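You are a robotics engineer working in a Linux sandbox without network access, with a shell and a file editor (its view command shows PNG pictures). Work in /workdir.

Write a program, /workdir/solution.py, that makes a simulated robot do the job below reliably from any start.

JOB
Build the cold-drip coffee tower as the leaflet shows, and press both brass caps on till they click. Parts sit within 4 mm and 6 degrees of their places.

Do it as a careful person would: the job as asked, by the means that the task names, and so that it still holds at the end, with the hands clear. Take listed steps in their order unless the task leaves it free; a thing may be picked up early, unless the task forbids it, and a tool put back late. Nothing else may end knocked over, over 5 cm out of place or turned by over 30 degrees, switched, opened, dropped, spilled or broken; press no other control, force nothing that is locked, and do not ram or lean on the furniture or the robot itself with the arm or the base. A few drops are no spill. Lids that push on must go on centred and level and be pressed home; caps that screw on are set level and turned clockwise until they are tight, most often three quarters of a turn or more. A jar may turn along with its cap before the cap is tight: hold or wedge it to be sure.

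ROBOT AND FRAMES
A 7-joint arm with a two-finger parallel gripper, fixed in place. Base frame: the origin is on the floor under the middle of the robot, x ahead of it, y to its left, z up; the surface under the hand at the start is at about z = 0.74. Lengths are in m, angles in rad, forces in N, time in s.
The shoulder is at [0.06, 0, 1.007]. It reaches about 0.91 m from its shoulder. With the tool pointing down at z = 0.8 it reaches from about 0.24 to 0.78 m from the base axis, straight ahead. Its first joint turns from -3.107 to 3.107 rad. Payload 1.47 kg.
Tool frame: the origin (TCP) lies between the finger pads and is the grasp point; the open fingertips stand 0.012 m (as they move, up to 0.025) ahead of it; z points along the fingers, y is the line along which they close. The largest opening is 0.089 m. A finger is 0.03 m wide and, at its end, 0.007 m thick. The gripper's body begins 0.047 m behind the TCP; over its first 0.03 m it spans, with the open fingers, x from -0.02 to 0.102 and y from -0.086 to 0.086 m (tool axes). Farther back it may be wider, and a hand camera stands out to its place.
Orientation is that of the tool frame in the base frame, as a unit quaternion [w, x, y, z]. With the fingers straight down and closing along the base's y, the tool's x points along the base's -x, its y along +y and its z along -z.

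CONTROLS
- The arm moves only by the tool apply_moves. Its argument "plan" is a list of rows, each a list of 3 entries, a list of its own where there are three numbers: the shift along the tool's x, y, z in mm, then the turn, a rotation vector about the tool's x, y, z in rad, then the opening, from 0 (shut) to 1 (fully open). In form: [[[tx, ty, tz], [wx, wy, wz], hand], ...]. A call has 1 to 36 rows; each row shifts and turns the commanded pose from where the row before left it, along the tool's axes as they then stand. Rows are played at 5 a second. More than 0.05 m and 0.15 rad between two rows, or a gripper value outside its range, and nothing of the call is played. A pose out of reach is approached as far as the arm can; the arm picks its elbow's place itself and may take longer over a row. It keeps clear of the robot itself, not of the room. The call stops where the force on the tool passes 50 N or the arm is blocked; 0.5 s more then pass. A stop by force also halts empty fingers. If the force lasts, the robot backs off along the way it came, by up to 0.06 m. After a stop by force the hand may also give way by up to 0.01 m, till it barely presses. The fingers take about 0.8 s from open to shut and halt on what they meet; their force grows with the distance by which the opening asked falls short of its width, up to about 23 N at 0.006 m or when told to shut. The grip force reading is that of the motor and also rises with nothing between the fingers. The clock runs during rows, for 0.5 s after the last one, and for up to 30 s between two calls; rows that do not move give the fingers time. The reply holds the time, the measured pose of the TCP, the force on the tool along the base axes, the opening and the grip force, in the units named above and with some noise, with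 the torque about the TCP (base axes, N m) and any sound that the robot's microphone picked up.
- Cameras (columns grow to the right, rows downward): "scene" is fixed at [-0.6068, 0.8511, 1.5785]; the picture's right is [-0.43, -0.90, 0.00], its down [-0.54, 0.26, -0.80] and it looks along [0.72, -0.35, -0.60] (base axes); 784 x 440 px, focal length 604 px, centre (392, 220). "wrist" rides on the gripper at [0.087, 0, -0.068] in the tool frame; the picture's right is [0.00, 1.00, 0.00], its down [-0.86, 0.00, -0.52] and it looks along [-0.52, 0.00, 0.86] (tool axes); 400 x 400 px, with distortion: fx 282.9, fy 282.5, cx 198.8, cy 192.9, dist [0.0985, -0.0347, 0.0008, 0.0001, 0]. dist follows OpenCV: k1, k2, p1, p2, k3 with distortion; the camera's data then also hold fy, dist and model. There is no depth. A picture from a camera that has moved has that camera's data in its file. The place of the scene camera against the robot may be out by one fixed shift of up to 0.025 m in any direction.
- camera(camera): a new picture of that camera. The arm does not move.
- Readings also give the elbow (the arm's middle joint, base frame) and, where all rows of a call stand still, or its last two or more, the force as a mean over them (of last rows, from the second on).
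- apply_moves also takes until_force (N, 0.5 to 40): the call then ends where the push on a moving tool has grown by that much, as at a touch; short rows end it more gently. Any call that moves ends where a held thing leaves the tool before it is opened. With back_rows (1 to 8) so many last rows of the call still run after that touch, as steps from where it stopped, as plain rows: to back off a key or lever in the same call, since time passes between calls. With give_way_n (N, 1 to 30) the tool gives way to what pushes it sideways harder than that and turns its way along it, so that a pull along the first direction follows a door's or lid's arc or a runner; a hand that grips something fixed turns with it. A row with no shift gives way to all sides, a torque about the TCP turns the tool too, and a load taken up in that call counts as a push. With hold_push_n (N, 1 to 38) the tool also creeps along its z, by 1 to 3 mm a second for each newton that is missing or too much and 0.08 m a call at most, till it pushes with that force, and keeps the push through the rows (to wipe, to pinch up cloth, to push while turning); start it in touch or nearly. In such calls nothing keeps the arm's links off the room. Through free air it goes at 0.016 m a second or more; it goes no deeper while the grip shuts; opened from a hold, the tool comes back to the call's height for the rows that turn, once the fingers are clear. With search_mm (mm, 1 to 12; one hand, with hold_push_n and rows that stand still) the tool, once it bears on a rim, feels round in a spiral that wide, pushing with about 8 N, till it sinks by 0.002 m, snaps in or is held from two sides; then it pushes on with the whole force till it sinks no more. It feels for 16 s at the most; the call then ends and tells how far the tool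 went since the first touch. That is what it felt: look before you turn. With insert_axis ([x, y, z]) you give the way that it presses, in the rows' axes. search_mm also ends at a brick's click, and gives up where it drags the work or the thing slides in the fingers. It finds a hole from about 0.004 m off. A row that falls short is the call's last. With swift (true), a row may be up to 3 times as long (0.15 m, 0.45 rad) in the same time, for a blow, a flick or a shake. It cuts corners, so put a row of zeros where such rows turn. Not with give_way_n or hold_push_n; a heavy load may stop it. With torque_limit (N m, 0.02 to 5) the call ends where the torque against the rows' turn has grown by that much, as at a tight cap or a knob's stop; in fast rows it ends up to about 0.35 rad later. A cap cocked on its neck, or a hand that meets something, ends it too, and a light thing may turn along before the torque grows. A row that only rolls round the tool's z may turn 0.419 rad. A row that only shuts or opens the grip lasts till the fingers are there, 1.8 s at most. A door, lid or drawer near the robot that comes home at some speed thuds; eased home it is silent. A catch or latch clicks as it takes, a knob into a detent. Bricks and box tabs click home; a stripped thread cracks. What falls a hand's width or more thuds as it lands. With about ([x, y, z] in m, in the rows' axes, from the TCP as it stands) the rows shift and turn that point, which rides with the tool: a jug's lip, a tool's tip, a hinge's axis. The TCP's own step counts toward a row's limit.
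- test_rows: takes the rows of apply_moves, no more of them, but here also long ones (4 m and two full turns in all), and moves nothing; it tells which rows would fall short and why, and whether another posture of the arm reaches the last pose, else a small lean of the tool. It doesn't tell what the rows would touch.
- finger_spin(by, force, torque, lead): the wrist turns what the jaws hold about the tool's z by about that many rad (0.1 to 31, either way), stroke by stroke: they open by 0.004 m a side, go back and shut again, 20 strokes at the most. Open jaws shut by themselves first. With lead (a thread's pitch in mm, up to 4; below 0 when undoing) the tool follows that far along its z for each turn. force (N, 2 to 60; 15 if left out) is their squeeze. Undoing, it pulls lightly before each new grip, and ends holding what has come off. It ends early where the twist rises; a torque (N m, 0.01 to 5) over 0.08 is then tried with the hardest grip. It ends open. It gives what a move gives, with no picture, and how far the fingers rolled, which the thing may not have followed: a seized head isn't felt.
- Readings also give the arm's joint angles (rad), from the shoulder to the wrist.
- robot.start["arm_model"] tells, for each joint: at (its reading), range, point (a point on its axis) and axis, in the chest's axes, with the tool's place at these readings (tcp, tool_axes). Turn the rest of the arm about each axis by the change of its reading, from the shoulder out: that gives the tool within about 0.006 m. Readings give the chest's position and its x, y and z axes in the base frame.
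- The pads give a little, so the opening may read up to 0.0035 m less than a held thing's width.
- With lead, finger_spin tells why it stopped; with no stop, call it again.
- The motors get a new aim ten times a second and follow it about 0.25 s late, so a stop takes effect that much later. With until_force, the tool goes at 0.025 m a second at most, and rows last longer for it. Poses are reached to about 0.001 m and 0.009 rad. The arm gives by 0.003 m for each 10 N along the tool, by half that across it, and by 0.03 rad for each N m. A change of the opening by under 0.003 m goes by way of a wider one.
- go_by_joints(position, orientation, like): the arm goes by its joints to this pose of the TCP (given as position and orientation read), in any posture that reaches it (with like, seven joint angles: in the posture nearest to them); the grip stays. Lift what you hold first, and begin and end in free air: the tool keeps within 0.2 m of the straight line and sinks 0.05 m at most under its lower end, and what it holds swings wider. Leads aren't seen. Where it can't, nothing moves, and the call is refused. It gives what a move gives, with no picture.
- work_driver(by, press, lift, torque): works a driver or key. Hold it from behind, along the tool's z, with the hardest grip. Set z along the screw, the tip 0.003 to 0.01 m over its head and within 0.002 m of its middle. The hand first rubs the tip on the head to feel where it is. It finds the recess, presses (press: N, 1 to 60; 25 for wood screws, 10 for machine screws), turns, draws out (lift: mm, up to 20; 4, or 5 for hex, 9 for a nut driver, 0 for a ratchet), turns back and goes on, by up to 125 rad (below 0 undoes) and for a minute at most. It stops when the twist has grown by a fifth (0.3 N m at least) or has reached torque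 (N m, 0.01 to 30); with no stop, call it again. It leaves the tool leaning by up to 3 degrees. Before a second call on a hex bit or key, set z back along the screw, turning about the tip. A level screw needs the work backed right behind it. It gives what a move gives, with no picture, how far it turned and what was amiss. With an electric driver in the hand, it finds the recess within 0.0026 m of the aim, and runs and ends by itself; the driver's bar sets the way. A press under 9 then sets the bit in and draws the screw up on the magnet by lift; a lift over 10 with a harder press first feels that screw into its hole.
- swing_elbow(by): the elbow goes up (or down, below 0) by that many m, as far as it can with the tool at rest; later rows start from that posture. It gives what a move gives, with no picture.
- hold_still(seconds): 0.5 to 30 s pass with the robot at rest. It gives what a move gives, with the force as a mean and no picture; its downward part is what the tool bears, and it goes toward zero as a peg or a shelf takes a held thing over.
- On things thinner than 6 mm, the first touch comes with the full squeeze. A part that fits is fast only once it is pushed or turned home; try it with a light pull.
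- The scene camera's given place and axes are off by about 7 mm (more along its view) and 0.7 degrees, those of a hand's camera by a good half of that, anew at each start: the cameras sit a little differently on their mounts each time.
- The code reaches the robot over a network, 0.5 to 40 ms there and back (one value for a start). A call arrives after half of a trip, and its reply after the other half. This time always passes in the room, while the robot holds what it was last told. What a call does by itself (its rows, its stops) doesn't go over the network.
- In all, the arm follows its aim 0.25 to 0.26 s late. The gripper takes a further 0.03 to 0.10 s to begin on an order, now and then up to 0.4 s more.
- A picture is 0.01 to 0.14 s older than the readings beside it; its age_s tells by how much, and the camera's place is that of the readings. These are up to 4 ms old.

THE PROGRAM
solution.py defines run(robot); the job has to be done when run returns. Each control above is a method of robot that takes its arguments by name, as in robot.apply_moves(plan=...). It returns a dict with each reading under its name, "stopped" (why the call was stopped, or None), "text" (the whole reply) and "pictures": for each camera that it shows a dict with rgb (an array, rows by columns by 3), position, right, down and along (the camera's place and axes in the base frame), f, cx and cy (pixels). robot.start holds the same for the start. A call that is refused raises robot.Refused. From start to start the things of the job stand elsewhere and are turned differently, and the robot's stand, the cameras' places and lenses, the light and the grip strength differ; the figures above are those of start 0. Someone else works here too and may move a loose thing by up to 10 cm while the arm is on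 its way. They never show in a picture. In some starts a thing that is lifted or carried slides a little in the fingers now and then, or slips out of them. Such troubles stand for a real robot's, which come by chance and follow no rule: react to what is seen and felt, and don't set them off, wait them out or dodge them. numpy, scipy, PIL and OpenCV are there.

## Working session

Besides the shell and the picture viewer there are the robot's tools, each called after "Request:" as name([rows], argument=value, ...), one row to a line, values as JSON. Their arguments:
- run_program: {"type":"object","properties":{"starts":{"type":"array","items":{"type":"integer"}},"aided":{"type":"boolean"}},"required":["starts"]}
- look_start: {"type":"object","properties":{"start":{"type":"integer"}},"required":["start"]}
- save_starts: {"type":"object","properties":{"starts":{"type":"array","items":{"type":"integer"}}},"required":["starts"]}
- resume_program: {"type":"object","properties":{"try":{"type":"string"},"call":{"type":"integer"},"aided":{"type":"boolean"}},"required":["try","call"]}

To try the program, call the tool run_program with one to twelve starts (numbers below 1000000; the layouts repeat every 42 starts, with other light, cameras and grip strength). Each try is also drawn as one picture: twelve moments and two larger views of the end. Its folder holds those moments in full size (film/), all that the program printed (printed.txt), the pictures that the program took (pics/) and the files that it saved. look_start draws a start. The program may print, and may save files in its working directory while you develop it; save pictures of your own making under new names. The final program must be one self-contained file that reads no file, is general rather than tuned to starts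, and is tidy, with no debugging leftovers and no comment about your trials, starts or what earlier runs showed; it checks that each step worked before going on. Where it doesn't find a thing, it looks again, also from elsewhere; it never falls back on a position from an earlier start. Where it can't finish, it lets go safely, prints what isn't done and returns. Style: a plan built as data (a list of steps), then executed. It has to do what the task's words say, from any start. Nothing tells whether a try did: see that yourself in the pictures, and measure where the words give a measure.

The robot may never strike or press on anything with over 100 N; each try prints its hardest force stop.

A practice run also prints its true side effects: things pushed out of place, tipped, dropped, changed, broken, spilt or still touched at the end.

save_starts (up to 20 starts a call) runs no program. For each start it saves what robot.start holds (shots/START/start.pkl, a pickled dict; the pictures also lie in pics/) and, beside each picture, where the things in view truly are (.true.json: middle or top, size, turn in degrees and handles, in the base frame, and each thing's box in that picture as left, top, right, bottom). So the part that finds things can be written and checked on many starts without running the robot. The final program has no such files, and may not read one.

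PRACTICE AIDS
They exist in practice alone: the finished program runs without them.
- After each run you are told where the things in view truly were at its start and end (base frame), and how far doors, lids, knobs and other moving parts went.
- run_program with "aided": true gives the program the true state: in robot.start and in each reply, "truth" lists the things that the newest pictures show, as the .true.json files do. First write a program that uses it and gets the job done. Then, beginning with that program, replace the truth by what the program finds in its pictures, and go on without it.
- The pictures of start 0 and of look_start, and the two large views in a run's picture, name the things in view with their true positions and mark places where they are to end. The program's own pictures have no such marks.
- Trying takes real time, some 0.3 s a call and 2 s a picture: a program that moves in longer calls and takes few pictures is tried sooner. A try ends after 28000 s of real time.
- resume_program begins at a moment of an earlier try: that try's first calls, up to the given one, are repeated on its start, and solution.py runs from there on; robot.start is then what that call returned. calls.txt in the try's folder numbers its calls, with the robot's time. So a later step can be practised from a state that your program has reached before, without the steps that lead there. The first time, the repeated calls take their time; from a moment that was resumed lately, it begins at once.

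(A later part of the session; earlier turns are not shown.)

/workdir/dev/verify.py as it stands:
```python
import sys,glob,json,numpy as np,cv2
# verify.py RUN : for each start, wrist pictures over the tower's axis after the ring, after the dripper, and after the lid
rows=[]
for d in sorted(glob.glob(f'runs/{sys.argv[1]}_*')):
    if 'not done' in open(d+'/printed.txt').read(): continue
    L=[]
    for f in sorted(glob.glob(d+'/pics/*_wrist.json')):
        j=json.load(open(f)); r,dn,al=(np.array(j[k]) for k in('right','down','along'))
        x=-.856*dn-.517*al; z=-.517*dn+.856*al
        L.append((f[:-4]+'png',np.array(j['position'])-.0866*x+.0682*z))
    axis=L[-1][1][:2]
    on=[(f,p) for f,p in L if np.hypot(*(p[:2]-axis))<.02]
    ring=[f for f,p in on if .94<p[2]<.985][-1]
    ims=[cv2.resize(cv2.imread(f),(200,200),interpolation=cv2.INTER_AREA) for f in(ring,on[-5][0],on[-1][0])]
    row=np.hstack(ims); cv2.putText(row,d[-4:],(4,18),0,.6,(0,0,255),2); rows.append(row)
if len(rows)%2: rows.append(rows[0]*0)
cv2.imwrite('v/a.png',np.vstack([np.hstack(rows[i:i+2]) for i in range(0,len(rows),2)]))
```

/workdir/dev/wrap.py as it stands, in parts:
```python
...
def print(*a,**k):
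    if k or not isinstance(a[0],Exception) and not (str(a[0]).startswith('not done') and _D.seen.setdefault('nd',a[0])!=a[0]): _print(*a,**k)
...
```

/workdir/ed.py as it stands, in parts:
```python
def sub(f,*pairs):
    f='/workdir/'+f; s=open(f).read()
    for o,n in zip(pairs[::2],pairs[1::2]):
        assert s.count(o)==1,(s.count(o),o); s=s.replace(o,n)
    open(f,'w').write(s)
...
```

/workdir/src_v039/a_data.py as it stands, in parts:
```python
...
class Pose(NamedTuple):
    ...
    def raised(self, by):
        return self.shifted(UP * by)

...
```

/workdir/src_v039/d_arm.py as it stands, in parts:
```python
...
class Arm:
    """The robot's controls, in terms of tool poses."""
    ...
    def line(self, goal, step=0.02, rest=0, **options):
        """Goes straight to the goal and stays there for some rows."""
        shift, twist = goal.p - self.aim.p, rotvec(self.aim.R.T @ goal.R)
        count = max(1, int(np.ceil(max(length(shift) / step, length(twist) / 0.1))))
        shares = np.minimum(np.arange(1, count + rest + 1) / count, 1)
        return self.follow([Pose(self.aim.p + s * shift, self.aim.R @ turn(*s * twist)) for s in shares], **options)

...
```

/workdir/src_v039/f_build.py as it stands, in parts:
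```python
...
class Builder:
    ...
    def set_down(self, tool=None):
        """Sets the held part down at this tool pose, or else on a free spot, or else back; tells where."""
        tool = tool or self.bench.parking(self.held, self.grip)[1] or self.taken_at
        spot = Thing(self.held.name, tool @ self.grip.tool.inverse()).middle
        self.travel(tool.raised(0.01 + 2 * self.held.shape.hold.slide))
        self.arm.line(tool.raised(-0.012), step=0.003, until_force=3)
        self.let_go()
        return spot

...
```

```bash
cd /workdir; paste <(awk '{printf "%s %s %.1f %s\n",$1,$2,$2-p,$4; p=$2}' runs/040_start3007/calls.txt) <(awk '{printf "%s %s %.1f %s\n",$1,$2,$2-p,$4; p=$2}' runs/041_start3007/calls.txt) | sed -n 22,62p; sed -n '/== fit beaker/,/UNTWIST/p' runs/041_start3007/log.txt | cut -c1-220 | head -40
```

```text
22 57.4 0.0 camera	22 53.2 0.0 camera
23 61.4 4.0 apply_moves	23 57.2 4.0 apply_moves
24 61.4 0.0 camera	24 57.2 0.0 camera
25 76.1 14.7 apply_moves	25 69.0 11.8 apply_moves
26 76.1 0.0 camera	26 69.1 0.1 camera
27 77.5 1.4 apply_moves	27 70.3 1.2 apply_moves
28 80.5 3.0 apply_moves	28 73.2 2.9 apply_moves
29 80.5 0.0 camera	29 73.2 0.0 camera
30 81.7 1.2 apply_moves	30 74.4 1.2 apply_moves
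31 83.3 1.6 apply_moves	31 75.8 1.4 apply_moves
32 84.7 1.4 apply_moves	32 77.1 1.3 apply_moves
33 90.7 6.0 apply_moves	33 83.1 6.0 apply_moves
34 94.2 3.5 apply_moves	34 86.6 3.5 apply_moves
35 96.2 2.0 apply_moves	35 87.8 1.2 apply_moves
36 98.0 1.8 apply_moves	36 89.5 1.7 apply_moves
37 99.1 1.1 apply_moves	37 90.8 1.3 apply_moves
38 99.1 0.0 camera	38 90.9 0.1 camera
39 102.0 2.9 apply_moves	39 93.8 2.9 apply_moves
40 105.4 3.4 apply_moves	40 97.2 3.4 apply_moves
41 105.4 0.0 camera	41 97.2 0.0 camera
42 109.2 3.8 apply_moves	42 101.0 3.8 apply_moves
43 109.2 0.0 camera	43 101.0 0.0 camera
44 113.0 3.8 apply_moves	44 104.8 3.8 apply_moves
45 113.0 0.0 camera	45 104.8 0.0 camera
46 129.3 16.3 apply_moves	46 118.8 14.0 apply_moves
47 130.9 1.6 swing_elbow	47 120.4 1.6 swing_elbow
48 135.0 4.1 go_by_joints	48 124.4 4.0 go_by_joints
49 138.6 3.6 apply_moves	49 127.6 3.2 apply_moves
50 138.6 0.0 camera	50 127.6 0.0 camera
51 143.2 4.6 apply_moves	51 131.8 4.2 apply_moves
52 143.2 0.0 camera	52 131.8 0.0 camera
53 147.4 4.2 apply_moves	53 136.0 4.2 apply_moves
54 147.4 0.0 camera	54 136.0 0.0 camera
55 172.4 25.0 apply_moves	55 157.3 21.3 apply_moves
56 172.4 0.0 camera	56 157.3 0.0 camera
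57 173.8 1.4 apply_moves	57 158.7 1.4 apply_moves
58 176.8 3.0 apply_moves	58 161.7 3.0 apply_moves
59 176.8 0.0 camera	59 161.7 0.0 camera
60 177.8 1.0 apply_moves	60 163.0 1.3 apply_moves
61 179.1 1.3 apply_moves	61 164.3 1.3 apply_moves
62 180.4 1.3 apply_moves	62 165.7 1.4 apply_moves
  57.2 == fit beaker 0
  57.2     TAKE pale shelf cost 5.1/4.0 [-60.4   0.   21.9] [  0.  -22.9] lean 0.40 w 68 spare 13 yaw 1.1
  69.0 #25 go_over<travel<pick n=13 p=[282.1 721.7 828.4] err=[ 2.5  0.1 -1.8] 0.3d F=[ 0.1 -0.  -0.1] w=88.4/89    
  69.0 #26 look pick<move_aside<fetch_early
  69.0     fit sight pale shelf moved [ 0.3 -0.3 -0. ] [-0.  -0.1  0.1] s=0.93/0.84 tilt 0.4 dT=[0.3 0.  0.2] tiltT=0
  69.0     fit is_gone drip ring moved [0. 0. 0.] [0. 0. 0.] s=0.00/0.00 tilt 0.7 dT=[ 0.6  0.6 -0.5] tiltT=0
  69.0     fit is_gone brass cap moved [0. 0. 0.] [0. 0. 0.] s=0.00/0.00 tilt 1.2 dT=[-0.  -0.2  0.6] tiltT=0
  69.0     fit is_gone dark shelf moved [-0.1 -0.9  0. ] [0. 0. 0.] s=0.82/0.41 tilt 0.2 dT=[-0.9 -0.7 -0. ] tiltT=0
  69.0     fit is_gone dripper moved [0. 0. 0.] [0. 0. 0.] s=0.00/0.00 tilt 0.5 dT=[-0.4 -0.  -0.5] tiltT=0
  69.0     fit is_gone pale shelf moved [ 0. -0. -0.] [-0. -0.  0.] s=0.94/0.84 tilt 0.4 dT=[0.3 0.  0.2] tiltT=0
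  69.0     fit is_gone dark post moved [0. 0. 0.] [0. 0. 0.] s=0.00/0.00 tilt 0.2 dT=[0.  0.1 0.6] tiltT=0
  69.0     fit is_gone dark post moved [0. 0. 0.] [0. 0. 0.] s=0.00/0.00 tilt 0.1 dT=[ 0.7 -0.   0.6] tiltT=0
  69.0     fit is_gone flask lid moved [0. 0. 0.] [0. 0. 0.] s=0.00/0.00 tilt 0.7 dT=[-0.2 -0.7  0.5] tiltT=0
  69.0     fit is_gone pale post moved [0. 0. 0.] [0. 0. 0.] s=0.00/0.00 tilt 0.2 dT=[-0.2  0.6  0.8] tiltT=0
  69.0     fit is_gone mesh filter moved [0. 0. 0.] [0. 0. 0.] s=0.00/0.00 tilt 1.2 dT=[ 0.3 -0.7  0.8] tiltT=0
  69.0     fit is_gone pale post moved [0. 0. 0.] [0. 0. 0.] s=0.00/0.00 tilt 0.3 dT=[0.5 0.4 0.6] tiltT=0
  69.0     fit is_gone brass cap moved [0. 0. 0.] [0. 0. 0.] s=0.00/0.00 tilt 1.0 dT=[0.8 0.9 1.1] tiltT=0
  69.0     fit is_gone beaker moved [ 0.5 -0.6  0. ] [-0. -0. -0.] s=0.68/0.07 tilt 0.4 dT=[ 0.2 -0.4 -0.5] tiltT=0
  69.0     fit is_gone water flask moved [0. 0. 0.] [0. 0. 0.] s=0.00/0.00 tilt 0.5 dT=[ 0.2  0.2 -0. ] tiltT=0
  69.0     fit is_gone grounds cup moved [0. 0. 0.] [0. 0. 0.] s=0.00/0.00 tilt 0.3 dT=[ 0.2  0.2 -0.5] tiltT=0
  70.3 #27 pick<move_aside<fetch_early n=2 p=[282.2 721.7 828.4] err=[ 1.9  0.1 -1.3] 0.2d F=[-0.1  0.1  0. ] w=67.8/68    
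  73.2 #28 pick<move_aside<fetch_early n=12 p=[279.4 721.  780.4] err=[-0.5 -0.3  1.1] 0.3d F=[-0.7  0.   0.3] w=67.8/68 {'until_force': 4}   
  73.2 #29 look pick<move_aside<fetch_early
  73.2     fit sight pale shelf moved [ 0.1 -0.1 -0. ] [-0.  -0.1  0. ] s=0.95/1.58 tilt 0.4 dT=[ 0.3 -0.1  0.2] tiltT=0
  74.4 #30 pick<move_aside<fetch_early n=3 p=[280.3 721.5 774.9] err=[0.  0.1 0.4] 0.4d F=[ 0.6 -0.6 -0.6] w=67.8/68 {'until_force': 4}   
  75.8 #31 pick<move_aside<fetch_early n=2 p=[279.8 721.6 774.8] err=[-0.5  0.2  0.3] 0.4d F=[-0.1 -0.   0.3] w=56.2/0    
  77.1 #32 pick<move_aside<fetch_early n=4 p=[280.3 721.2 809. ] err=[ 0.  -0.2 -0.5] 0.2d F=[-0.3 -0.1 -0.5] w=56.2/0    
  83.1 #33 go_over<travel<set_down n=24 p=[352.2 256.9 803.1] err=[0.4 0.8 0.2] 0.2d F=[ 0.1  0.  -0.8] w=56.2/0    
  86.6 #34 set_down<move_aside<fetch_early n=17 p=[353.  256.6 767.4] err=[ 1.2  0.5 12.5] 0.3d F=[ 1.6 -1.6  0.6] w=56.2/0 {'until_force': 3} stopped in row 15: TOUCH  
  87.8 #35 let_go<set_down<move_aside n=2 p=[351.9 256.9 767.7] err=[0.1 0.7 0.3] 0.2d F=[ 0.1 -0.2  0.1] w=68.2/68    
  89.5 #36 rise<let_go<set_down n=6 p=[351.  255.  822.8] err=[-0.8 -1.2  0.4] 0.2d F=[ 1.1 -0.1 -0.4] w=68.2/68    
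  90.8 #37 let_go<set_down<move_aside n=2 p=[351.  255.2 822.8] err=[-0.6 -0.6  0.3] 0.2d F=[-0.2  0.1  0.1] w=89.0/89    
  90.8 #38 look take_stock<move_aside<fetch_early
  93.8 #39 rise<take_stock<move_aside n=12 p=[351.2 256.4 940.6] err=[-0.4  0.6  0.6] 0.2d F=[ 0.  -0.3 -0.7] w=89.0/89    
  97.2 #40 go_over<travel<look_from n=14 p=[360.6 333.1 980.2] err=[0.7 1.2 0.2] 0.2d F=[-0.2 -0.3 -0. ] w=89.0/89    
  97.2 #41 look look_from<look_about<take_stock
 101.0 #42 go_over<travel<look_from n=16 p=[350.1 284.4 980.7] err=[0.5 0.4 0.7] 0.3d F=[ 0.1 -0.1 -0.2] w=89.0/89    
 101.0 #43 look look_from<look_about<take_stock
 104.8 #44 go_over<travel<look_from n=16 p=[410.8 293.5 979.5] err=[ 0.5  0.5 -0.5] 0.2d F=[ 0.2 -0.2 -0.1] w=89.0/89    
 104.8 #45 look look_from<look_about<take_stock
```

```bash
cd /workdir; cat > solution.py <<'E'
def run(robot):
    print(robot.start["text"][:900])
    robot.camera(camera="wrist")
    robot.camera(camera="scene")
E
```

```text
(no output)
```

Request:
resume_program(try="040_start3007", call=35, aided=true)

```text
start 3007: the program ran to its end; ended at 96 s after 2 calls; force stops 1, the hardest at 50 N; side effects: none; picture: runs/042_start3007/film.png
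truly, at the start (base frame, m): tower base middle [0.292, 0.533, 0.764], turned -40.0 degrees; coffee beaker middle [0.388, 0.627, 0.781], turned 151.0 degrees; dark post middle [0.465, 0.313, 0.809], turned -45.0 degrees; pale post middle [0.536, 0.383, 0.8], turned -45.0 degrees; dark post middle [0.501, 0.348, 0.809], turned -45.0 degrees; pale post middle [0.572, 0.418, 0.8], turned -45.0 degrees; dark shelf middle [0.172, 0.702, 0.759], turned -46.0 degrees; pale shelf middle [0.238, 0.765, 0.759], turned -46.0 degrees; grounds cup middle [0.104, 0.568, 0.769], turned -104.0 degrees; mesh filter middle [0.165, 0.477, 0.756], turned -91.0 degrees; drip ring middle [0.328, 0.351, 0.75], turned 125.0 degrees; brass dripper middle [0.464, 0.427, 0.76], turned -19.0 degrees; water flask middle [0.473, 0.567, 0.779], turned 135.0 degrees; flask lid middle [0.004, 0.626, 0.755], turned 126.0 degrees; brass cap middle [0.182, 0.398, 0.75], turned 66.0 degrees; brass cap middle [0.433, 0.265, 0.75], turned 35.0 degrees
truly, at the end (base frame, m): tower base middle [0.292, 0.533, 0.764], turned -40.0 degrees; coffee beaker middle [0.388, 0.627, 0.781], turned 151.0 degrees; dark post middle [0.465, 0.313, 0.809], turned -45.0 degrees; pale post middle [0.536, 0.383, 0.8], turned -45.0 degrees; dark post middle [0.501, 0.348, 0.809], turned -45.0 degrees; pale post middle [0.572, 0.418, 0.8], turned -45.0 degrees; dark shelf middle [0.172, 0.702, 0.759], turned -46.0 degrees; pale shelf middle [0.38, 0.306, 0.747], turned -120.0 degrees; grounds cup middle [0.104, 0.568, 0.769], turned -104.0 degrees; mesh filter middle [0.165, 0.477, 0.756], turned -91.0 degrees; drip ring middle [0.328, 0.351, 0.75], turned 125.0 degrees; brass dripper middle [0.464, 0.427, 0.76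], turned -19.0 degrees; water flask middle [0.473, 0.567, 0.779], turned 135.0 degrees; flask lid middle [0.004, 0.626, 0.755], turned 126.0 degrees; brass cap middle [0.182, 0.398, 0.75], turned 66.0 degrees; brass cap middle [0.433, 0.265, 0.75], turned 35.0 degrees
time: 96.2
position: [0.3502, 0.2543, 0.7675]
orientation: [-0.098, 0.85, 0.489, 0.171]
contact_force: [0.4, 0.2, 0.4]
mean force: [0.11, -0.04, 0.79]
wrist_torque: [0.02, -0.02, 0.01]
opening: 0.0676
gripper_force: 0.0
joint angles: [0.002, 0.216, 0.88, 2.602, 1.676, -0.089, -1.899]
elbow: [0.1521, 0.0402, 1.2848]
joints allow a turn about the tool's z of: [6.283, -5.585]
chest position: [0.0001, -0.0001, 1.0071]
chest axes: [[1.0, 0.0, 0.0], [0.0, 1.0, 0.0], [0.0, 0.0, 1.0]]
stops so far: 1, the hardest at 50 N
```

Request:
resume_program(try="040_start3007", call=34, aided=true)

```text
start 3007: the program ran to its end; ended at 94 s after 2 calls; force stops 1, the hardest at 50 N; side effects: cd shelf high is still touched; picture: runs/043_start3007/film.png
truly, at the start (base frame, m): tower base middle [0.292, 0.533, 0.764], turned -40.0 degrees; coffee beaker middle [0.388, 0.627, 0.781], turned 151.0 degrees; dark post middle [0.465, 0.313, 0.809], turned -45.0 degrees; pale post middle [0.536, 0.383, 0.8], turned -45.0 degrees; dark post middle [0.501, 0.348, 0.809], turned -45.0 degrees; pale post middle [0.572, 0.418, 0.8], turned -45.0 degrees; dark shelf middle [0.172, 0.702, 0.759], turned -46.0 degrees; pale shelf middle [0.238, 0.765, 0.759], turned -46.0 degrees; grounds cup middle [0.104, 0.568, 0.769], turned -104.0 degrees; mesh filter middle [0.165, 0.477, 0.756], turned -91.0 degrees; drip ring middle [0.328, 0.351, 0.75], turned 125.0 degrees; brass dripper middle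 [0.464, 0.427, 0.76], turned -19.0 degrees; water flask middle [0.473, 0.567, 0.779], turned 135.0 degrees; flask lid middle [0.004, 0.626, 0.755], turned 126.0 degrees; brass cap middle [0.182, 0.398, 0.75], turned 66.0 degrees; brass cap middle [0.433, 0.265, 0.75], turned 35.0 degrees
truly, at the end (base frame, m): tower base middle [0.292, 0.533, 0.764], turned -40.0 degrees; coffee beaker middle [0.388, 0.627, 0.781], turned 151.0 degrees; dark post middle [0.465, 0.313, 0.809], turned -45.0 degrees; pale post middle [0.536, 0.383, 0.8], turned -45.0 degrees; dark post middle [0.501, 0.348, 0.809], turned -45.0 degrees; pale post middle [0.572, 0.418, 0.8], turned -45.0 degrees; dark shelf middle [0.172, 0.702, 0.759], turned -46.0 degrees; pale shelf middle [0.381, 0.306, 0.751], turned -120.0 degrees; grounds cup middle [0.104, 0.568, 0.769], turned -104.0 degrees; mesh filter middle [0.165, 0.477, 0.756], turned -91.0 degrees; drip ring middle [0.328, 0.351, 0.75], turned 125.0 degrees; brass dripper middle [0.464, 0.427, 0.76], turned -19.0 degrees; water flask middle [0.473, 0.567, 0.779], turned 135.0 degrees; flask lid middle [0.004, 0.626, 0.755], turned 126.0 degrees; brass cap middle [0.182, 0.398, 0.75], turned 66.0 degrees; brass cap middle [0.433, 0.265, 0.75], turned 35.0 degrees
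time: 94.2
position: [0.3503, 0.2541, 0.7675]
orientation: [-0.097, 0.85, 0.488, 0.17]
contact_force: [-0.1, -1.6, 5.7]
wrist_torque: [-0.05, 0.11, 0.06]
opening: 0.0561
gripper_force: 27.4
joint angles: [-0.005, 0.218, 0.888, 2.606, 1.656, -0.091, -1.88]
elbow: [0.1566, 0.0404, 1.2864]
joints allow a turn about the tool's z of: [6.283, -5.585]
chest position: [-0.0, -0.0002, 1.0071]
chest axes: [[1.0, 0.0, 0.0001], [0.0, 1.0, 0.0001], [-0.0001, -0.0001, 1.0]]
stops so far: 1, the hardest at 50 N
stopped in row 15: the force on the tool passed its limit at 50 N (the readings are from after the stop); the commanded pose is now the measured one
```

```bash
cd /workdir; cat src/a_data.py src/b_vision.py src/c_room.py src/d_arm.py > solution.py; cat >> solution.py <<'E'

def run(robot):
    arm = Arm(robot); arm.jaws = 0
    top = arm.aim
    for step in (0.003, 0.003, 0.0029, 0.0031, 0.003, 0.002, 0.002, 0.0021, 0.0015, 0.0015):
        arm.line(top.raised(-0.048), step=step, until_force=3)
        print(step, (arm.pose.p*1000).round(1), arm.force, arm.joints[4:], (arm.stopped or '')[:75])
        arm.line(top, step=0.01, rest=1)
E
```

```text
(no output)
```

Request:
resume_program(try="040_start3007", call=33, aided=true)

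```text
start 3007: the program ran to its end; ended at 148 s after 20 calls; force stops 2, the hardest at 50 N; side effects: cd shelf high is still touched; picture: runs/044_start3007/film.png
truly, at the start (base frame, m): tower base middle [0.292, 0.533, 0.764], turned -40.0 degrees; coffee beaker middle [0.388, 0.627, 0.781], turned 151.0 degrees; dark post middle [0.465, 0.313, 0.809], turned -45.0 degrees; pale post middle [0.536, 0.383, 0.8], turned -45.0 degrees; dark post middle [0.501, 0.348, 0.809], turned -45.0 degrees; pale post middle [0.572, 0.418, 0.8], turned -45.0 degrees; dark shelf middle [0.172, 0.702, 0.759], turned -46.0 degrees; pale shelf middle [0.238, 0.765, 0.759], turned -46.0 degrees; grounds cup middle [0.104, 0.568, 0.769], turned -104.0 degrees; mesh filter middle [0.165, 0.477, 0.756], turned -91.0 degrees; drip ring middle [0.328, 0.351, 0.75], turned 125.0 degrees; brass dripper middle [0.464, 0.427, 0.76], turned -19.0 degrees; water flask middle [0.473, 0.567, 0.779], turned 135.0 degrees; flask lid middle [0.004, 0.626, 0.755], turned 126.0 degrees; brass cap middle [0.182, 0.398, 0.75], turned 66.0 degrees; brass cap middle [0.433, 0.265, 0.75], turned 35.0 degrees
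truly, at the end (base frame, m): tower base middle [0.292, 0.533, 0.764], turned -40.0 degrees; coffee beaker middle [0.388, 0.627, 0.781], turned 151.0 degrees; dark post middle [0.465, 0.313, 0.809], turned -45.0 degrees; pale post middle [0.536, 0.383, 0.8], turned -45.0 degrees; dark post middle [0.501, 0.348, 0.809], turned -45.0 degrees; pale post middle [0.572, 0.418, 0.8], turned -45.0 degrees; dark shelf middle [0.172, 0.702, 0.759], turned -46.0 degrees; pale shelf middle [0.382, 0.309, 0.788], turned -120.0 degrees; grounds cup middle [0.104, 0.568, 0.769], turned -104.0 degrees; mesh filter middle [0.165, 0.477, 0.756], turned -91.0 degrees; drip ring middle [0.328, 0.351, 0.75], turned 125.0 degrees; brass dripper middle [0.464, 0.427, 0.76], turned -19.0 degrees; water flask middle [0.473, 0.567, 0.779], turned 135.0 degrees; flask lid middle [0.004, 0.626, 0.755], turned 126.0 degrees; brass cap middle [0.182, 0.398, 0.75], turned 66.0 degrees; brass cap middle [0.433, 0.265, 0.75], turned 35.0 degrees
0.003 [349.7 255.1 767.4] [-1.2 -1.   6.4] [ 1.693 -0.089 -1.916] stopped in row 15: the force on the tool changed by as much as was asked; t
0.003 [352.4 254.1 767.4] [ 0.5 -0.5  3.5] [ 1.646 -0.105 -1.881] stopped in row 15: the force on the tool passed its limit at 50 N (the read
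0.0029 [351.8 257.8 767.7] [-0.5  0.1  0. ] [ 1.71  -0.112 -1.943] stopped in row 15: the force on the tool changed by as much as was asked; t
0.0031 [351.8 257.1 767.6] [-0.7 -0.8  5.1] [ 1.644 -0.108 -1.873] stopped in row 14: the force on the tool passed its limit at 50 N (the read
0.003 [352.1 257.6 767.8] [ 1.5 -0.2  1.4] [ 1.691 -0.11  -1.922] stopped in row 14: the force on the tool changed by as much as was asked; t
0.002 [351.7 257.1 767.5] [ 0.1 -2.1  8.3] [ 1.724 -0.101 -1.953] stopped in row 21: the force on the tool changed by as much as was asked; t
0.002 [348.6 255.6 767.3] [-1.2 -0.6 13.3] [ 1.513 -0.204 -1.773] stopped in row 20: the force on the tool changed by as much as was asked; t
0.0021 [352.2 256.7 767.6] [ 0.2 -1.2  2.4] [ 1.508 -0.272 -1.805] stopped in row 19: the force on the tool changed by as much as was asked; t
0.0015 [351.4 256.1 767.4] [ 0.5 -0.9  0.1] [ 1.318 -0.197 -1.587] stopped in row 26: the force on the tool changed by as much as was asked; t
0.0015 [350.8 256.8 767.6] [-0.2 -0.4  2.6] [ 1.44  -0.25  -1.723] stopped in row 26: the force on the tool changed by as much as was asked; t
```

```bash
cd /workdir; python - <<'E'
from ed import *
sub('src/f_build.py','self.arm.line(tool.raised(-0.012), step=0.003, until_force=3)','self.arm.line(tool.raised(-0.012), step=0.0015, until_force=3)')
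E
./mk.sh final; diff solution.py final_v039.py; cp solution.py final_v045.py; cp -r src src_v045
```

```text
2096 solution.py
1894c1894
<         self.arm.line(tool.raised(-0.012), step=0.0015, until_force=3)
---
>         self.arm.line(tool.raised(-0.012), step=0.003, until_force=3)
```

Request:
run_program(starts=[3016,3017,3019,3020,3022,3023,3025,3026,3028,3029])

```text
start 3016: the program ran to its end; ended at 496 s after 295 calls; force stops 0; side effects: none; picture: runs/045_start3016/film.png
truly, at the start (base frame, m): tower base middle [0.372, -0.33, 0.764], turned -33.0 degrees; coffee beaker middle [0.391, -0.079, 0.781], turned -134.0 degrees; dark post middle [0.192, -0.467, 0.809], turned -132.0 degrees; pale post middle [0.266, -0.534, 0.8], turned -132.0 degrees; dark post middle [0.229, -0.5, 0.809], turned -132.0 degrees; pale post middle [0.303, -0.568, 0.8], turned -132.0 degrees; dark shelf middle [0.455, -0.168, 0.759], turned -130.0 degrees; pale shelf middle [0.525, -0.228, 0.759], turned -130.0 degrees; grounds cup middle [0.328, -0.142, 0.769], turned -133.0 degrees; mesh filter middle [0.257, -0.174, 0.756], turned -36.0 degrees; drip ring middle [0.205, -0.247, 0.75], turned -176.0 degrees; brass dripper middle [0.282, -0.413, 0.76], turned -178.0 degrees; water flask middle [0.35, -0.636, 0.777], turned -98.0 degrees; flask lid middle [0.547, -0.059, 0.755], turned -131.0 degrees; brass cap middle [0.198, -0.355, 0.75], turned -94.0 degrees; brass cap middle [0.146, -0.343, 0.75], turned 15.0 degrees
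truly, at the end (base frame, m): tower base middle [0.372, -0.33, 0.764], turned -33.0 degrees; coffee beaker middle [0.372, -0.331, 0.798], turned -167.0 degrees; dark post middle [0.428, -0.366, 0.826], turned -145.0 degrees; pale post middle [0.428, -0.366, 0.916], turned -106.0 degrees; dark post middle [0.316, -0.294, 0.826], turned -115.0 degrees; pale post middle [0.316, -0.295, 0.916], turned -111.0 degrees; dark shelf middle [0.373, -0.33, 0.859], turned 147.0 degrees; pale shelf middle [0.372, -0.33, 0.951], turned -33.0 degrees; grounds cup middle [0.373, -0.331, 0.874], turned -145.0 degrees; drip ring middle [0.373, -0.33, 0.903], turned 131.0 degrees; brass dripper middle [0.372, -0.33, 0.955], turned -134.0 degrees; water flask middle [0.373, -0.33, 0.998], turned -91.0 degrees; flask lid middle [0.373, -0.33, 1.042], turned -74.0 degrees; brass cap middle [0.428, -0.366, 0.966], turned -32.0 degrees; brass cap middle [0.316, -0.295, 0.966], turned 32.0 degrees

start 3017: the program ran to its end; ended at 695 s after 381 calls; force stops 0; side effects: none; picture: runs/045_start3017/film.png
truly, at the start (base frame, m): tower base middle [0.551, -0.017, 0.764], turned -164.0 degrees; coffee beaker middle [0.355, 0.198, 0.781], turned -165.0 degrees; dark post middle [0.438, -0.247, 0.809], turned -85.0 degrees; pale post middle [0.538, -0.238, 0.8], turned -85.0 degrees; dark post middle [0.488, -0.243, 0.809], turned -85.0 degrees; pale post middle [0.588, -0.234, 0.8], turned -85.0 degrees; dark shelf middle [0.52, 0.194, 0.759], turned -106.0 degrees; pale shelf middle [0.614, 0.238, 0.759], turned -85.0 degrees; grounds cup middle [0.342, 0.067, 0.769], turned 174.0 degrees; mesh filter middle [0.499, -0.166, 0.756], turned -95.0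 degrees; drip ring middle [0.292, -0.07, 0.75], turned -111.0 degrees; brass dripper middle [0.693, -0.256, 0.758], turned 87.0 degrees; water flask middle [0.616, -0.156, 0.779], turned 70.0 degrees; flask lid middle [0.36, 0.289, 0.755], turned 90.0 degrees; brass cap middle [0.386, -0.211, 0.75], turned -22.0 degrees; brass cap middle [0.372, -0.042, 0.75], turned -36.0 degrees
truly, at the end (base frame, m): tower base middle [0.551, -0.017, 0.764], turned -164.0 degrees; coffee beaker middle [0.551, -0.017, 0.798], turned 161.0 degrees; dark post middle [0.487, -0.035, 0.826], turned -69.0 degrees; pale post middle [0.487, -0.035, 0.916], turned -60.0 degrees; dark post middle [0.615, 0.001, 0.826], turned -89.0 degrees; pale post middle [0.615, 0.001, 0.916], turned -63.0 degrees; dark shelf middle [0.551, -0.018, 0.859], turned -164.0 degrees; pale shelf middle [0.551, -0.016, 0.951], turned 16.0 degrees; grounds cup middle [0.55, -0.017, 0.874], turned 160.0 degrees; drip ring middle [0.551, -0.017, 0.903], turned -95.0 degrees; brass dripper middle [0.552, -0.016, 0.955], turned -106.0 degrees; water flask middle [0.552, -0.015, 0.998], turned -161.0 degrees; flask lid middle [0.552, -0.014, 1.042], turned 116.0 degrees; brass cap middle [0.615, 0.001, 0.966], turned 25.0 degrees; brass cap middle [0.487, -0.035, 0.966], turned -85.0 degrees
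the mesh filter is not where it was
the water flask is not where it was
the pale post has slipped off the pads

start 3019: the program ran to its end; ended at 523 s after 303 calls; force stops 0; side effects: none; picture: runs/045_start3019/film.png
truly, at the start (base frame, m): tower base middle [0.386, 0.458, 0.764], turned 33.0 degrees; coffee beaker middle [0.095, 0.452, 0.781], turned -40.0 degrees; dark post middle [0.484, 0.23, 0.809], turned -45.0 degrees; pale post middle [0.555, 0.301, 0.8], turned -45.0 degrees; dark post middle [0.52, 0.265, 0.809], turned -45.0 degrees; pale post middle [0.59, 0.336, 0.8], turned -45.0 degrees; dark shelf middle [0.208, 0.596, 0.759], turned -61.0 degrees; pale shelf middle [0.27, 0.629, 0.759], turned 119.0 degrees; grounds cup middle [0.187, 0.433, 0.769], turned -57.0 degrees; mesh filter middle [0.425, 0.094, 0.756], turned -164.0 degrees; drip ring middle [0.262, 0.317, 0.75], turned 54.0 degrees; brass dripper middle [0.356, 0.217, 0.76], turned -4.0 degrees; water flask middle [0.529, 0.415, 0.779], turned 45.0 degrees; flask lid middle [0.05, 0.526, 0.755], turned -45.0 degrees; brass cap middle [0.383, 0.309, 0.75], turned 89.0 degrees; brass cap middle [0.481, 0.33, 0.75], turned 74.0 degrees
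truly, at the end (base frame, m): tower base middle [0.386, 0.458, 0.764], turned 33.0 degrees; coffee beaker middle [0.385, 0.458, 0.798], turned -77.0 degrees; dark post middle [0.331, 0.422, 0.826], turned -22.0 degrees; pale post middle [0.441, 0.494, 0.916], turned -51.0 degrees; dark post middle [0.441, 0.494, 0.826], turned 46.0 degrees; pale post middle [0.331, 0.422, 0.916], turned -102.0 degrees; dark shelf middle [0.387, 0.458, 0.859], turned 33.0 degrees; pale shelf middle [0.387, 0.458, 0.951], turned -146.0 degrees; grounds cup middle [0.387, 0.459, 0.874], turned -73.0 degrees; drip ring middle [0.386, 0.459, 0.903], turned 18.0 degrees; brass dripper middle [0.387, 0.459, 0.955], turned 9.0 degrees; water flask middle [0.388, 0.459, 0.998], turned 178.0 degrees; flask lid middle [0.388, 0.459, 1.042], turned -81.0 degrees; brass cap middle [0.441, 0.494, 0.966], turned 82.0 degrees; brass cap middle [0.331, 0.422, 0.966], turned 118.0 degrees

start 3020: the program ran to its end; ended at 551 s after 317 calls; force stops 0; side effects: none; picture: runs/045_start3020/film.png
truly, at the start (base frame, m): tower base middle [0.479, 0.051, 0.764], turned -87.0 degrees; coffee beaker middle [0.395, 0.224, 0.781], turned 36.0 degrees; dark post middle [0.431, -0.203, 0.809], turned -85.0 degrees; pale post middle [0.531, -0.195, 0.8], turned -85.0 degrees; dark post middle [0.481, -0.199, 0.809], turned -85.0 degrees; pale post middle [0.581, -0.191, 0.8], turned -85.0 degrees; dark shelf middle [0.446, 0.318, 0.757], turned -10.0 degrees; pale shelf middle [0.611, 0.17, 0.755], turned 93.0 degrees; grounds cup middle [0.345, 0.14, 0.769], turned -90.0 degrees; mesh filter middle [0.36, 0.072, 0.756], turned 178.0 degrees; drip ring middle [0.325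, -0.025, 0.75], turned 126.0 degrees; brass dripper middle [0.338, -0.2, 0.76], turned 142.0 degrees; water flask middle [0.424, -0.111, 0.779], turned 62.0 degrees; flask lid middle [0.306, 0.328, 0.755], turned 38.0 degrees; brass cap middle [0.307, 0.053, 0.75], turned -70.0 degrees; brass cap middle [0.324, -0.119, 0.75], turned 154.0 degrees
truly, at the end (base frame, m): tower base middle [0.479, 0.051, 0.764], turned -87.0 degrees; coffee beaker middle [0.478, 0.052, 0.798], turned 2.0 degrees; dark post middle [0.483, -0.014, 0.826], turned -72.0 degrees; pale post middle [0.483, -0.014, 0.916], turned 168.0 degrees; dark shelf middle [0.479, 0.051, 0.859], turned 93.0 degrees; pale shelf middle [0.48, 0.051, 0.951], turned 93.0 degrees; grounds cup middle [0.478, 0.05, 0.874], turned -117.0 degrees; brass dripper middle [0.48, 0.051, 0.955], turned 155.0 degrees; water flask middle [0.48, 0.051, 0.998], turned 135.0 degrees; flask lid middle [0.481, 0.05, 1.042], turned 81.0 degrees; brass cap middle [0.483, -0.014, 0.966], turned -97.0 degrees; brass cap middle [0.476, 0.117, 0.966], turned -162.0 degrees
the beaker is not where it was

start 3022: the program ran to its end; ended at 563 s after 325 calls; force stops 0; side effects: none; picture: runs/045_start3022/film.png
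truly, at the start (base frame, m): tower base middle [0.379, 0.526, 0.764], turned 138.0 degrees; coffee beaker middle [0.1, 0.515, 0.781], turned 135.0 degrees; dark post middle [0.501, 0.292, 0.809], turned -46.0 degrees; pale post middle [0.573, 0.362, 0.8], turned -46.0 degrees; dark post middle [0.537, 0.327, 0.809], turned -46.0 degrees; pale post middle [0.609, 0.396, 0.8], turned -46.0 degrees; dark shelf middle [0.17, 0.633, 0.759], turned -29.0 degrees; pale shelf middle [0.26, 0.796, 0.753], turned -131.0 degrees; grounds cup middle [0.168, 0.44, 0.769], turned -35.0 degrees; mesh filter middle [0.263, 0.422, 0.756], turned -132.0 degrees; drip ring middle [0.301, 0.351, 0.75], turned 122.0 degrees; brass dripper middle [0.403, 0.309, 0.76], turned -145.0 degrees; water flask middle [0.666, 0.448, 0.777], turned -84.0 degrees; flask lid middle [0.034, 0.565, 0.755], turned -28.0 degrees; brass cap middle [0.235, 0.483, 0.75], turned 161.0 degrees; brass cap middle [0.238, 0.323, 0.75], turned -38.0 degrees
truly, at the end (base frame, m): tower base middle [0.379, 0.526, 0.764], turned 138.0 degrees; coffee beaker middle [0.379, 0.526, 0.798], turned 103.0 degrees; dark post middle [0.428, 0.482, 0.826], turned -28.0 degrees; pale post middle [0.33, 0.57, 0.916], turned -18.0 degrees; dark post middle [0.331, 0.57, 0.826], turned -8.0 degrees; pale post middle [0.428, 0.482, 0.916], turned -36.0 degrees; dark shelf middle [0.379, 0.527, 0.859], turned -42.0 degrees; pale shelf middle [0.38, 0.525, 0.951], turned -42.0 degrees; grounds cup middle [0.381, 0.527, 0.874], turned -57.0 degrees; drip ring middle [0.38, 0.527, 0.903], turned 119.0 degrees; brass dripper middle [0.381, 0.525, 0.955], turned -127.0 degrees; water flask middle [0.381, 0.525, 0.998],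 turned -66.0 degrees; flask lid middle [0.38, 0.524, 1.042], turned 9.0 degrees; brass cap middle [0.428, 0.482, 0.966], turned 130.0 degrees; brass cap middle [0.33, 0.57, 0.966], turned -47.0 degrees
the brass cap is not where it was

start 3023: the program ran to its end; ended at 619 s after 330 calls; force stops 0; side effects: none; picture: runs/045_start3023/film.png
truly, at the start (base frame, m): tower base middle [0.451, 0.463, 0.764], turned -41.0 degrees; coffee beaker middle [0.271, 0.451, 0.781], turned -30.0 degrees; dark post middle [0.607, 0.257, 0.809], turned -38.0 degrees; pale post middle [0.669, 0.336, 0.8], turned -38.0 degrees; dark post middle [0.638, 0.296, 0.809], turned -38.0 degrees; pale post middle [0.7, 0.375, 0.8], turned -38.0 degrees; dark shelf middle [0.297, 0.589, 0.759], turned -47.0 degrees; pale shelf middle [0.376, 0.685, 0.759], turned 117.0 degrees; grounds cup middle [0.492, 0.187, 0.769], turned -57.0 degrees; mesh filter middle [0.334, 0.346, 0.756], turned -36.0 degrees; drip ring middle [0.459, 0.281, 0.75], turned -40.0 degrees; brass dripper middle [0.565, 0.53, 0.76], turned 127.0 degrees; water flask middle [0.607, 0.471, 0.779], turned -47.0 degrees; flask lid middle [0.213, 0.519, 0.755], turned -58.0 degrees; brass cap middle [0.395, 0.375, 0.75], turned 44.0 degrees; brass cap middle [0.538, 0.305, 0.75], turned -116.0 degrees
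truly, at the end (base frame, m): tower base middle [0.451, 0.463, 0.764], turned -41.0 degrees; coffee beaker middle [0.451, 0.463, 0.798], turned -41.0 degrees; dark post middle [0.501, 0.42, 0.826], turned -29.0 degrees; pale post middle [0.501, 0.419, 0.916], turned -29.0 degrees; dark shelf middle [0.451, 0.464, 0.859], turned 139.0 degrees; pale shelf middle [0.451, 0.463, 0.951], turned -41.0 degrees; grounds cup middle [0.451, 0.464, 0.874], turned -38.0 degrees; drip ring middle [0.45, 0.463, 0.903], turned -30.0 degrees; brass dripper middle [0.452, 0.463, 0.955], turned -174.0 degrees; water flask middle [0.452, 0.463, 0.998], turned -58.0 degrees; flask lid middle [0.453, 0.462, 1.042], turned -80.0 degrees; brass cap middle [0.501, 0.419, 0.966], turned -139.0 degrees; brass cap middle [0.401, 0.506, 0.966], turned -117.0 degrees

start 3025: the program ran to its end; ended at 504 s after 295 calls; force stops 0; side effects: none; picture: runs/045_start3025/film.png
truly, at the start (base frame, m): tower base middle [0.353, 0.431, 0.764], turned -51.0 degrees; coffee beaker middle [0.17, 0.471, 0.781], turned 49.0 degrees; dark post middle [0.47, 0.201, 0.809], turned -45.0 degrees; pale post middle [0.54, 0.272, 0.8], turned -45.0 degrees; dark post middle [0.505, 0.236, 0.809], turned -45.0 degrees; pale post middle [0.575, 0.307, 0.8], turned -45.0 degrees; dark shelf middle [0.2, 0.56, 0.759], turned -42.0 degrees; pale shelf middle [0.262, 0.628, 0.759], turned -42.0 degrees; grounds cup middle [0.226, 0.385, 0.769], turned -63.0 degrees; mesh filter middle [0.415, 0.137, 0.756], turned 132.0 degrees; drip ring middle [0.3, 0.259, 0.75], turned -33.0 degrees; brass dripper middle [0.486, 0.31, 0.76], turned 138.0 degrees; water flask middle [0.5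, 0.47, 0.779], turned 71.0 degrees; flask lid middle [0.082, 0.528, 0.755], turned -12.0 degrees; brass cap middle [0.368, 0.187, 0.75], turned 70.0 degrees; brass cap middle [0.383, 0.246, 0.75], turned 15.0 degrees
truly, at the end (base frame, m): tower base middle [0.353, 0.431, 0.764], turned -51.0 degrees; coffee beaker middle [0.354, 0.431, 0.798], turned 28.0 degrees; dark post middle [0.312, 0.483, 0.826], turned -16.0 degrees; pale post middle [0.312, 0.482, 0.916], turned -47.0 degrees; dark post middle [0.394, 0.38, 0.826], turned -26.0 degrees; pale post middle [0.394, 0.38, 0.916], turned -106.0 degrees; dark shelf middle [0.353, 0.432, 0.859], turned -51.0 degrees; pale shelf middle [0.353, 0.431, 0.951], turned 129.0 degrees; grounds cup middle [0.354, 0.433, 0.874], turned -95.0 degrees; drip ring middle [0.353, 0.433, 0.903], turned -14.0 degrees; brass dripper middle [0.353, 0.431, 0.955], turned 115.0 degrees; water flask middle [0.354, 0.431, 0.998], turned -132.0 degrees; flask lid middle [0.354, 0.432, 1.042], turned 17.0 degrees; brass cap middle [0.394, 0.38, 0.966], turned 89.0 degrees; brass cap middle [0.312, 0.482, 0.966], turned 34.0 degrees

start 3026: the program ran to its end; ended at 585 s after 320 calls; force stops 0; side effects: none; picture: runs/045_start3026/film.png
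truly, at the start (base frame, m): tower base middle [0.343, 0.435, 0.764], turned -45.0 degrees; coffee beaker middle [0.121, 0.459, 0.781], turned -37.0 degrees; dark post middle [0.453, 0.259, 0.809], turned -45.0 degrees; pale post middle [0.523, 0.33, 0.8], turned -45.0 degrees; dark post middle [0.488, 0.294, 0.809], turned -45.0 degrees; pale post middle [0.558, 0.366, 0.8], turned -45.0 degrees; dark shelf middle [0.183, 0.581, 0.759], turned -26.0 degrees; pale shelf middle [0.287, 0.645, 0.758], turned 129.0 degrees; grounds cup middle [0.214, 0.285, 0.769], turned 141.0 degrees; mesh filter middle [0.408, 0.31, 0.756], turned 134.0 degrees; drip ring middle [0.32, 0.2, 0.75], turned 35.0 degrees; brass dripper middle [0.299, 0.314, 0.76], turned -39.0 degrees; water flask middle [0.444, 0.155, 0.779], turned 35.0 degrees; flask lid middle [0.043, 0.51, 0.755], turned 79.0 degrees; brass cap middle [0.236, 0.413, 0.75], turned 148.0 degrees; brass cap middle [0.371, 0.116, 0.75], turned -84.0 degrees
truly, at the end (base frame, m): tower base middle [0.343, 0.435, 0.764], turned -45.0 degrees; coffee beaker middle [0.343, 0.435, 0.798], turned -62.0 degrees; dark post middle [0.39, 0.388, 0.826], turned -20.0 degrees; pale post middle [0.296, 0.482, 0.916], turned -40.0 degrees; dark post middle [0.296, 0.481, 0.826], turned -9.0 degrees; pale post middle [0.389, 0.388, 0.916], turned -149.0 degrees; dark shelf middle [0.343, 0.436, 0.859], turned 135.0 degrees; pale shelf middle [0.342, 0.434, 0.951], turned -45.0 degrees; grounds cup middle [0.343, 0.435, 0.874], turned 102.0 degrees; drip ring middle [0.343, 0.435, 0.903], turned 69.0 degrees; brass dripper middle [0.342, 0.434, 0.955], turned -173.0 degrees; water flask middle [0.342, 0.434, 0.998], turned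 21.0 degrees; flask lid middle [0.342, 0.434, 1.042], turned 104.0 degrees; brass cap middle [0.389, 0.388, 0.966], turned 4.0 degrees; brass cap middle [0.296, 0.482, 0.966], turned -90.0 degrees
the grounds cup is not where it was

start 3028: the program ran to its end; ended at 591 s after 326 calls; force stops 0; side effects: none; picture: runs/045_start3028/film.png
truly, at the start (base frame, m): tower base middle [0.283, 0.596, 0.764], turned -151.0 degrees; coffee beaker middle [0.039, 0.56, 0.781], turned 116.0 degrees; dark post middle [0.408, 0.367, 0.809], turned -42.0 degrees; pale post middle [0.475, 0.441, 0.8], turned -42.0 degrees; dark post middle [0.441, 0.404, 0.809], turned -42.0 degrees; pale post middle [0.509, 0.478, 0.8], turned -42.0 degrees; dark shelf middle [0.131, 0.743, 0.759], turned -50.0 degrees; pale shelf middle [0.202, 0.801, 0.759], turned -50.0 degrees; grounds cup middle [0.105, 0.505, 0.769], turned -56.0 degrees; mesh filter middle [0.208, 0.448, 0.756], turned 169.0 degrees; drip ring middle [0.264, 0.367, 0.75], turned -155.0 degrees; brass dripper middle [0.382, 0.479, 0.76], turned -90.0 degrees; water flask middle [0.437, 0.535, 0.779], turned -37.0 degrees; flask lid middle [0.087, 0.652, 0.755], turned -75.0 degrees; brass cap middle [0.289, 0.28, 0.75], turned -107.0 degrees; brass cap middle [0.322, 0.437, 0.75], turned -166.0 degrees
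truly, at the end (base frame, m): tower base middle [0.283, 0.596, 0.764], turned -151.0 degrees; coffee beaker middle [0.284, 0.597, 0.798], turned 104.0 degrees; dark post middle [0.226, 0.564, 0.826], turned -23.0 degrees; pale post middle [0.341, 0.628, 0.916], turned -26.0 degrees; dark post middle [0.341, 0.628, 0.826], turned 27.0 degrees; pale post middle [0.226, 0.564, 0.916], turned -93.0 degrees; dark shelf middle [0.284, 0.596, 0.859], turned -151.0 degrees; pale shelf middle [0.284, 0.596, 0.951], turned -150.0 degrees; grounds cup middle [0.284, 0.597, 0.874], turned -67.0 degrees; drip ring middle [0.284, 0.597, 0.903], turned -146.0 degrees; brass dripper middle [0.284, 0.596, 0.955], turned -31.0 degrees; water flask middle [0.284, 0.596, 0.998], turned 92.0 degrees; flask lid middle [0.283, 0.596, 1.042], turned -85.0 degrees; brass cap middle [0.226, 0.564, 0.966], turned -88.0 degrees; brass cap middle [0.341, 0.628, 0.966], turned -156.0 degrees

start 3029: the program ran to its end; ended at 684 s after 359 calls; force stops 0; side effects: none; picture: runs/045_start3029/film.png
truly, at the start (base frame, m): tower base middle [0.494, 0.502, 0.764], turned -61.0 degrees; coffee beaker middle [0.225, 0.533, 0.781], turned -132.0 degrees; dark post middle [0.567, 0.208, 0.809], turned -43.0 degrees; pale post middle [0.634, 0.282, 0.8], turned -43.0 degrees; dark post middle [0.6, 0.245, 0.809], turned -43.0 degrees; pale post middle [0.668, 0.318, 0.8], turned -43.0 degrees; dark shelf middle [0.3, 0.626, 0.759], turned -53.0 degrees; pale shelf middle [0.373, 0.682, 0.759], turned -53.0 degrees; grounds cup middle [0.282, 0.428, 0.769], turned -41.0 degrees; mesh filter middle [0.431, 0.336, 0.756], turned 165.0 degrees; drip ring middle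 [0.436, 0.207, 0.75], turned -111.0 degrees; brass dripper middle [0.387, 0.422, 0.76], turned 155.0 degrees; water flask middle [0.607, 0.364, 0.779], turned -55.0 degrees; flask lid middle [0.174, 0.468, 0.755], turned 39.0 degrees; brass cap middle [0.524, 0.319, 0.75], turned 126.0 degrees; brass cap middle [0.471, 0.277, 0.75], turned 0.0 degrees
truly, at the end (base frame, m): tower base middle [0.494, 0.502, 0.764], turned -61.0 degrees; coffee beaker middle [0.494, 0.502, 0.798], turned -112.0 degrees; dark post middle [0.526, 0.444, 0.826], turned 6.0 degrees; pale post middle [0.526, 0.445, 0.916], turned -124.0 degrees; dark shelf middle [0.494, 0.502, 0.859], turned 119.0 degrees; pale shelf middle [0.494, 0.502, 0.951], turned -60.0 degrees; grounds cup middle [0.495, 0.502, 0.874], turned -52.0 degrees; drip ring middle [0.495, 0.503, 0.903], turned -93.0 degrees; brass dripper middle [0.494, 0.502, 0.955], turned 113.0 degrees; water flask middle [0.494, 0.503, 0.998], turned 83.0 degrees; flask lid middle [0.495, 0.503, 1.042], turned 42.0 degrees; brass cap middle [0.526, 0.445, 0.966], turned -66.0 degrees
the dark post has slipped off the pads
the arm was stopped on its way: stopped in row 7: the held thing left the tool; the commanded pose is now the measured one
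```

```bash
cd /workdir; python dev/verify.py 045
```

```text
(no output)
```

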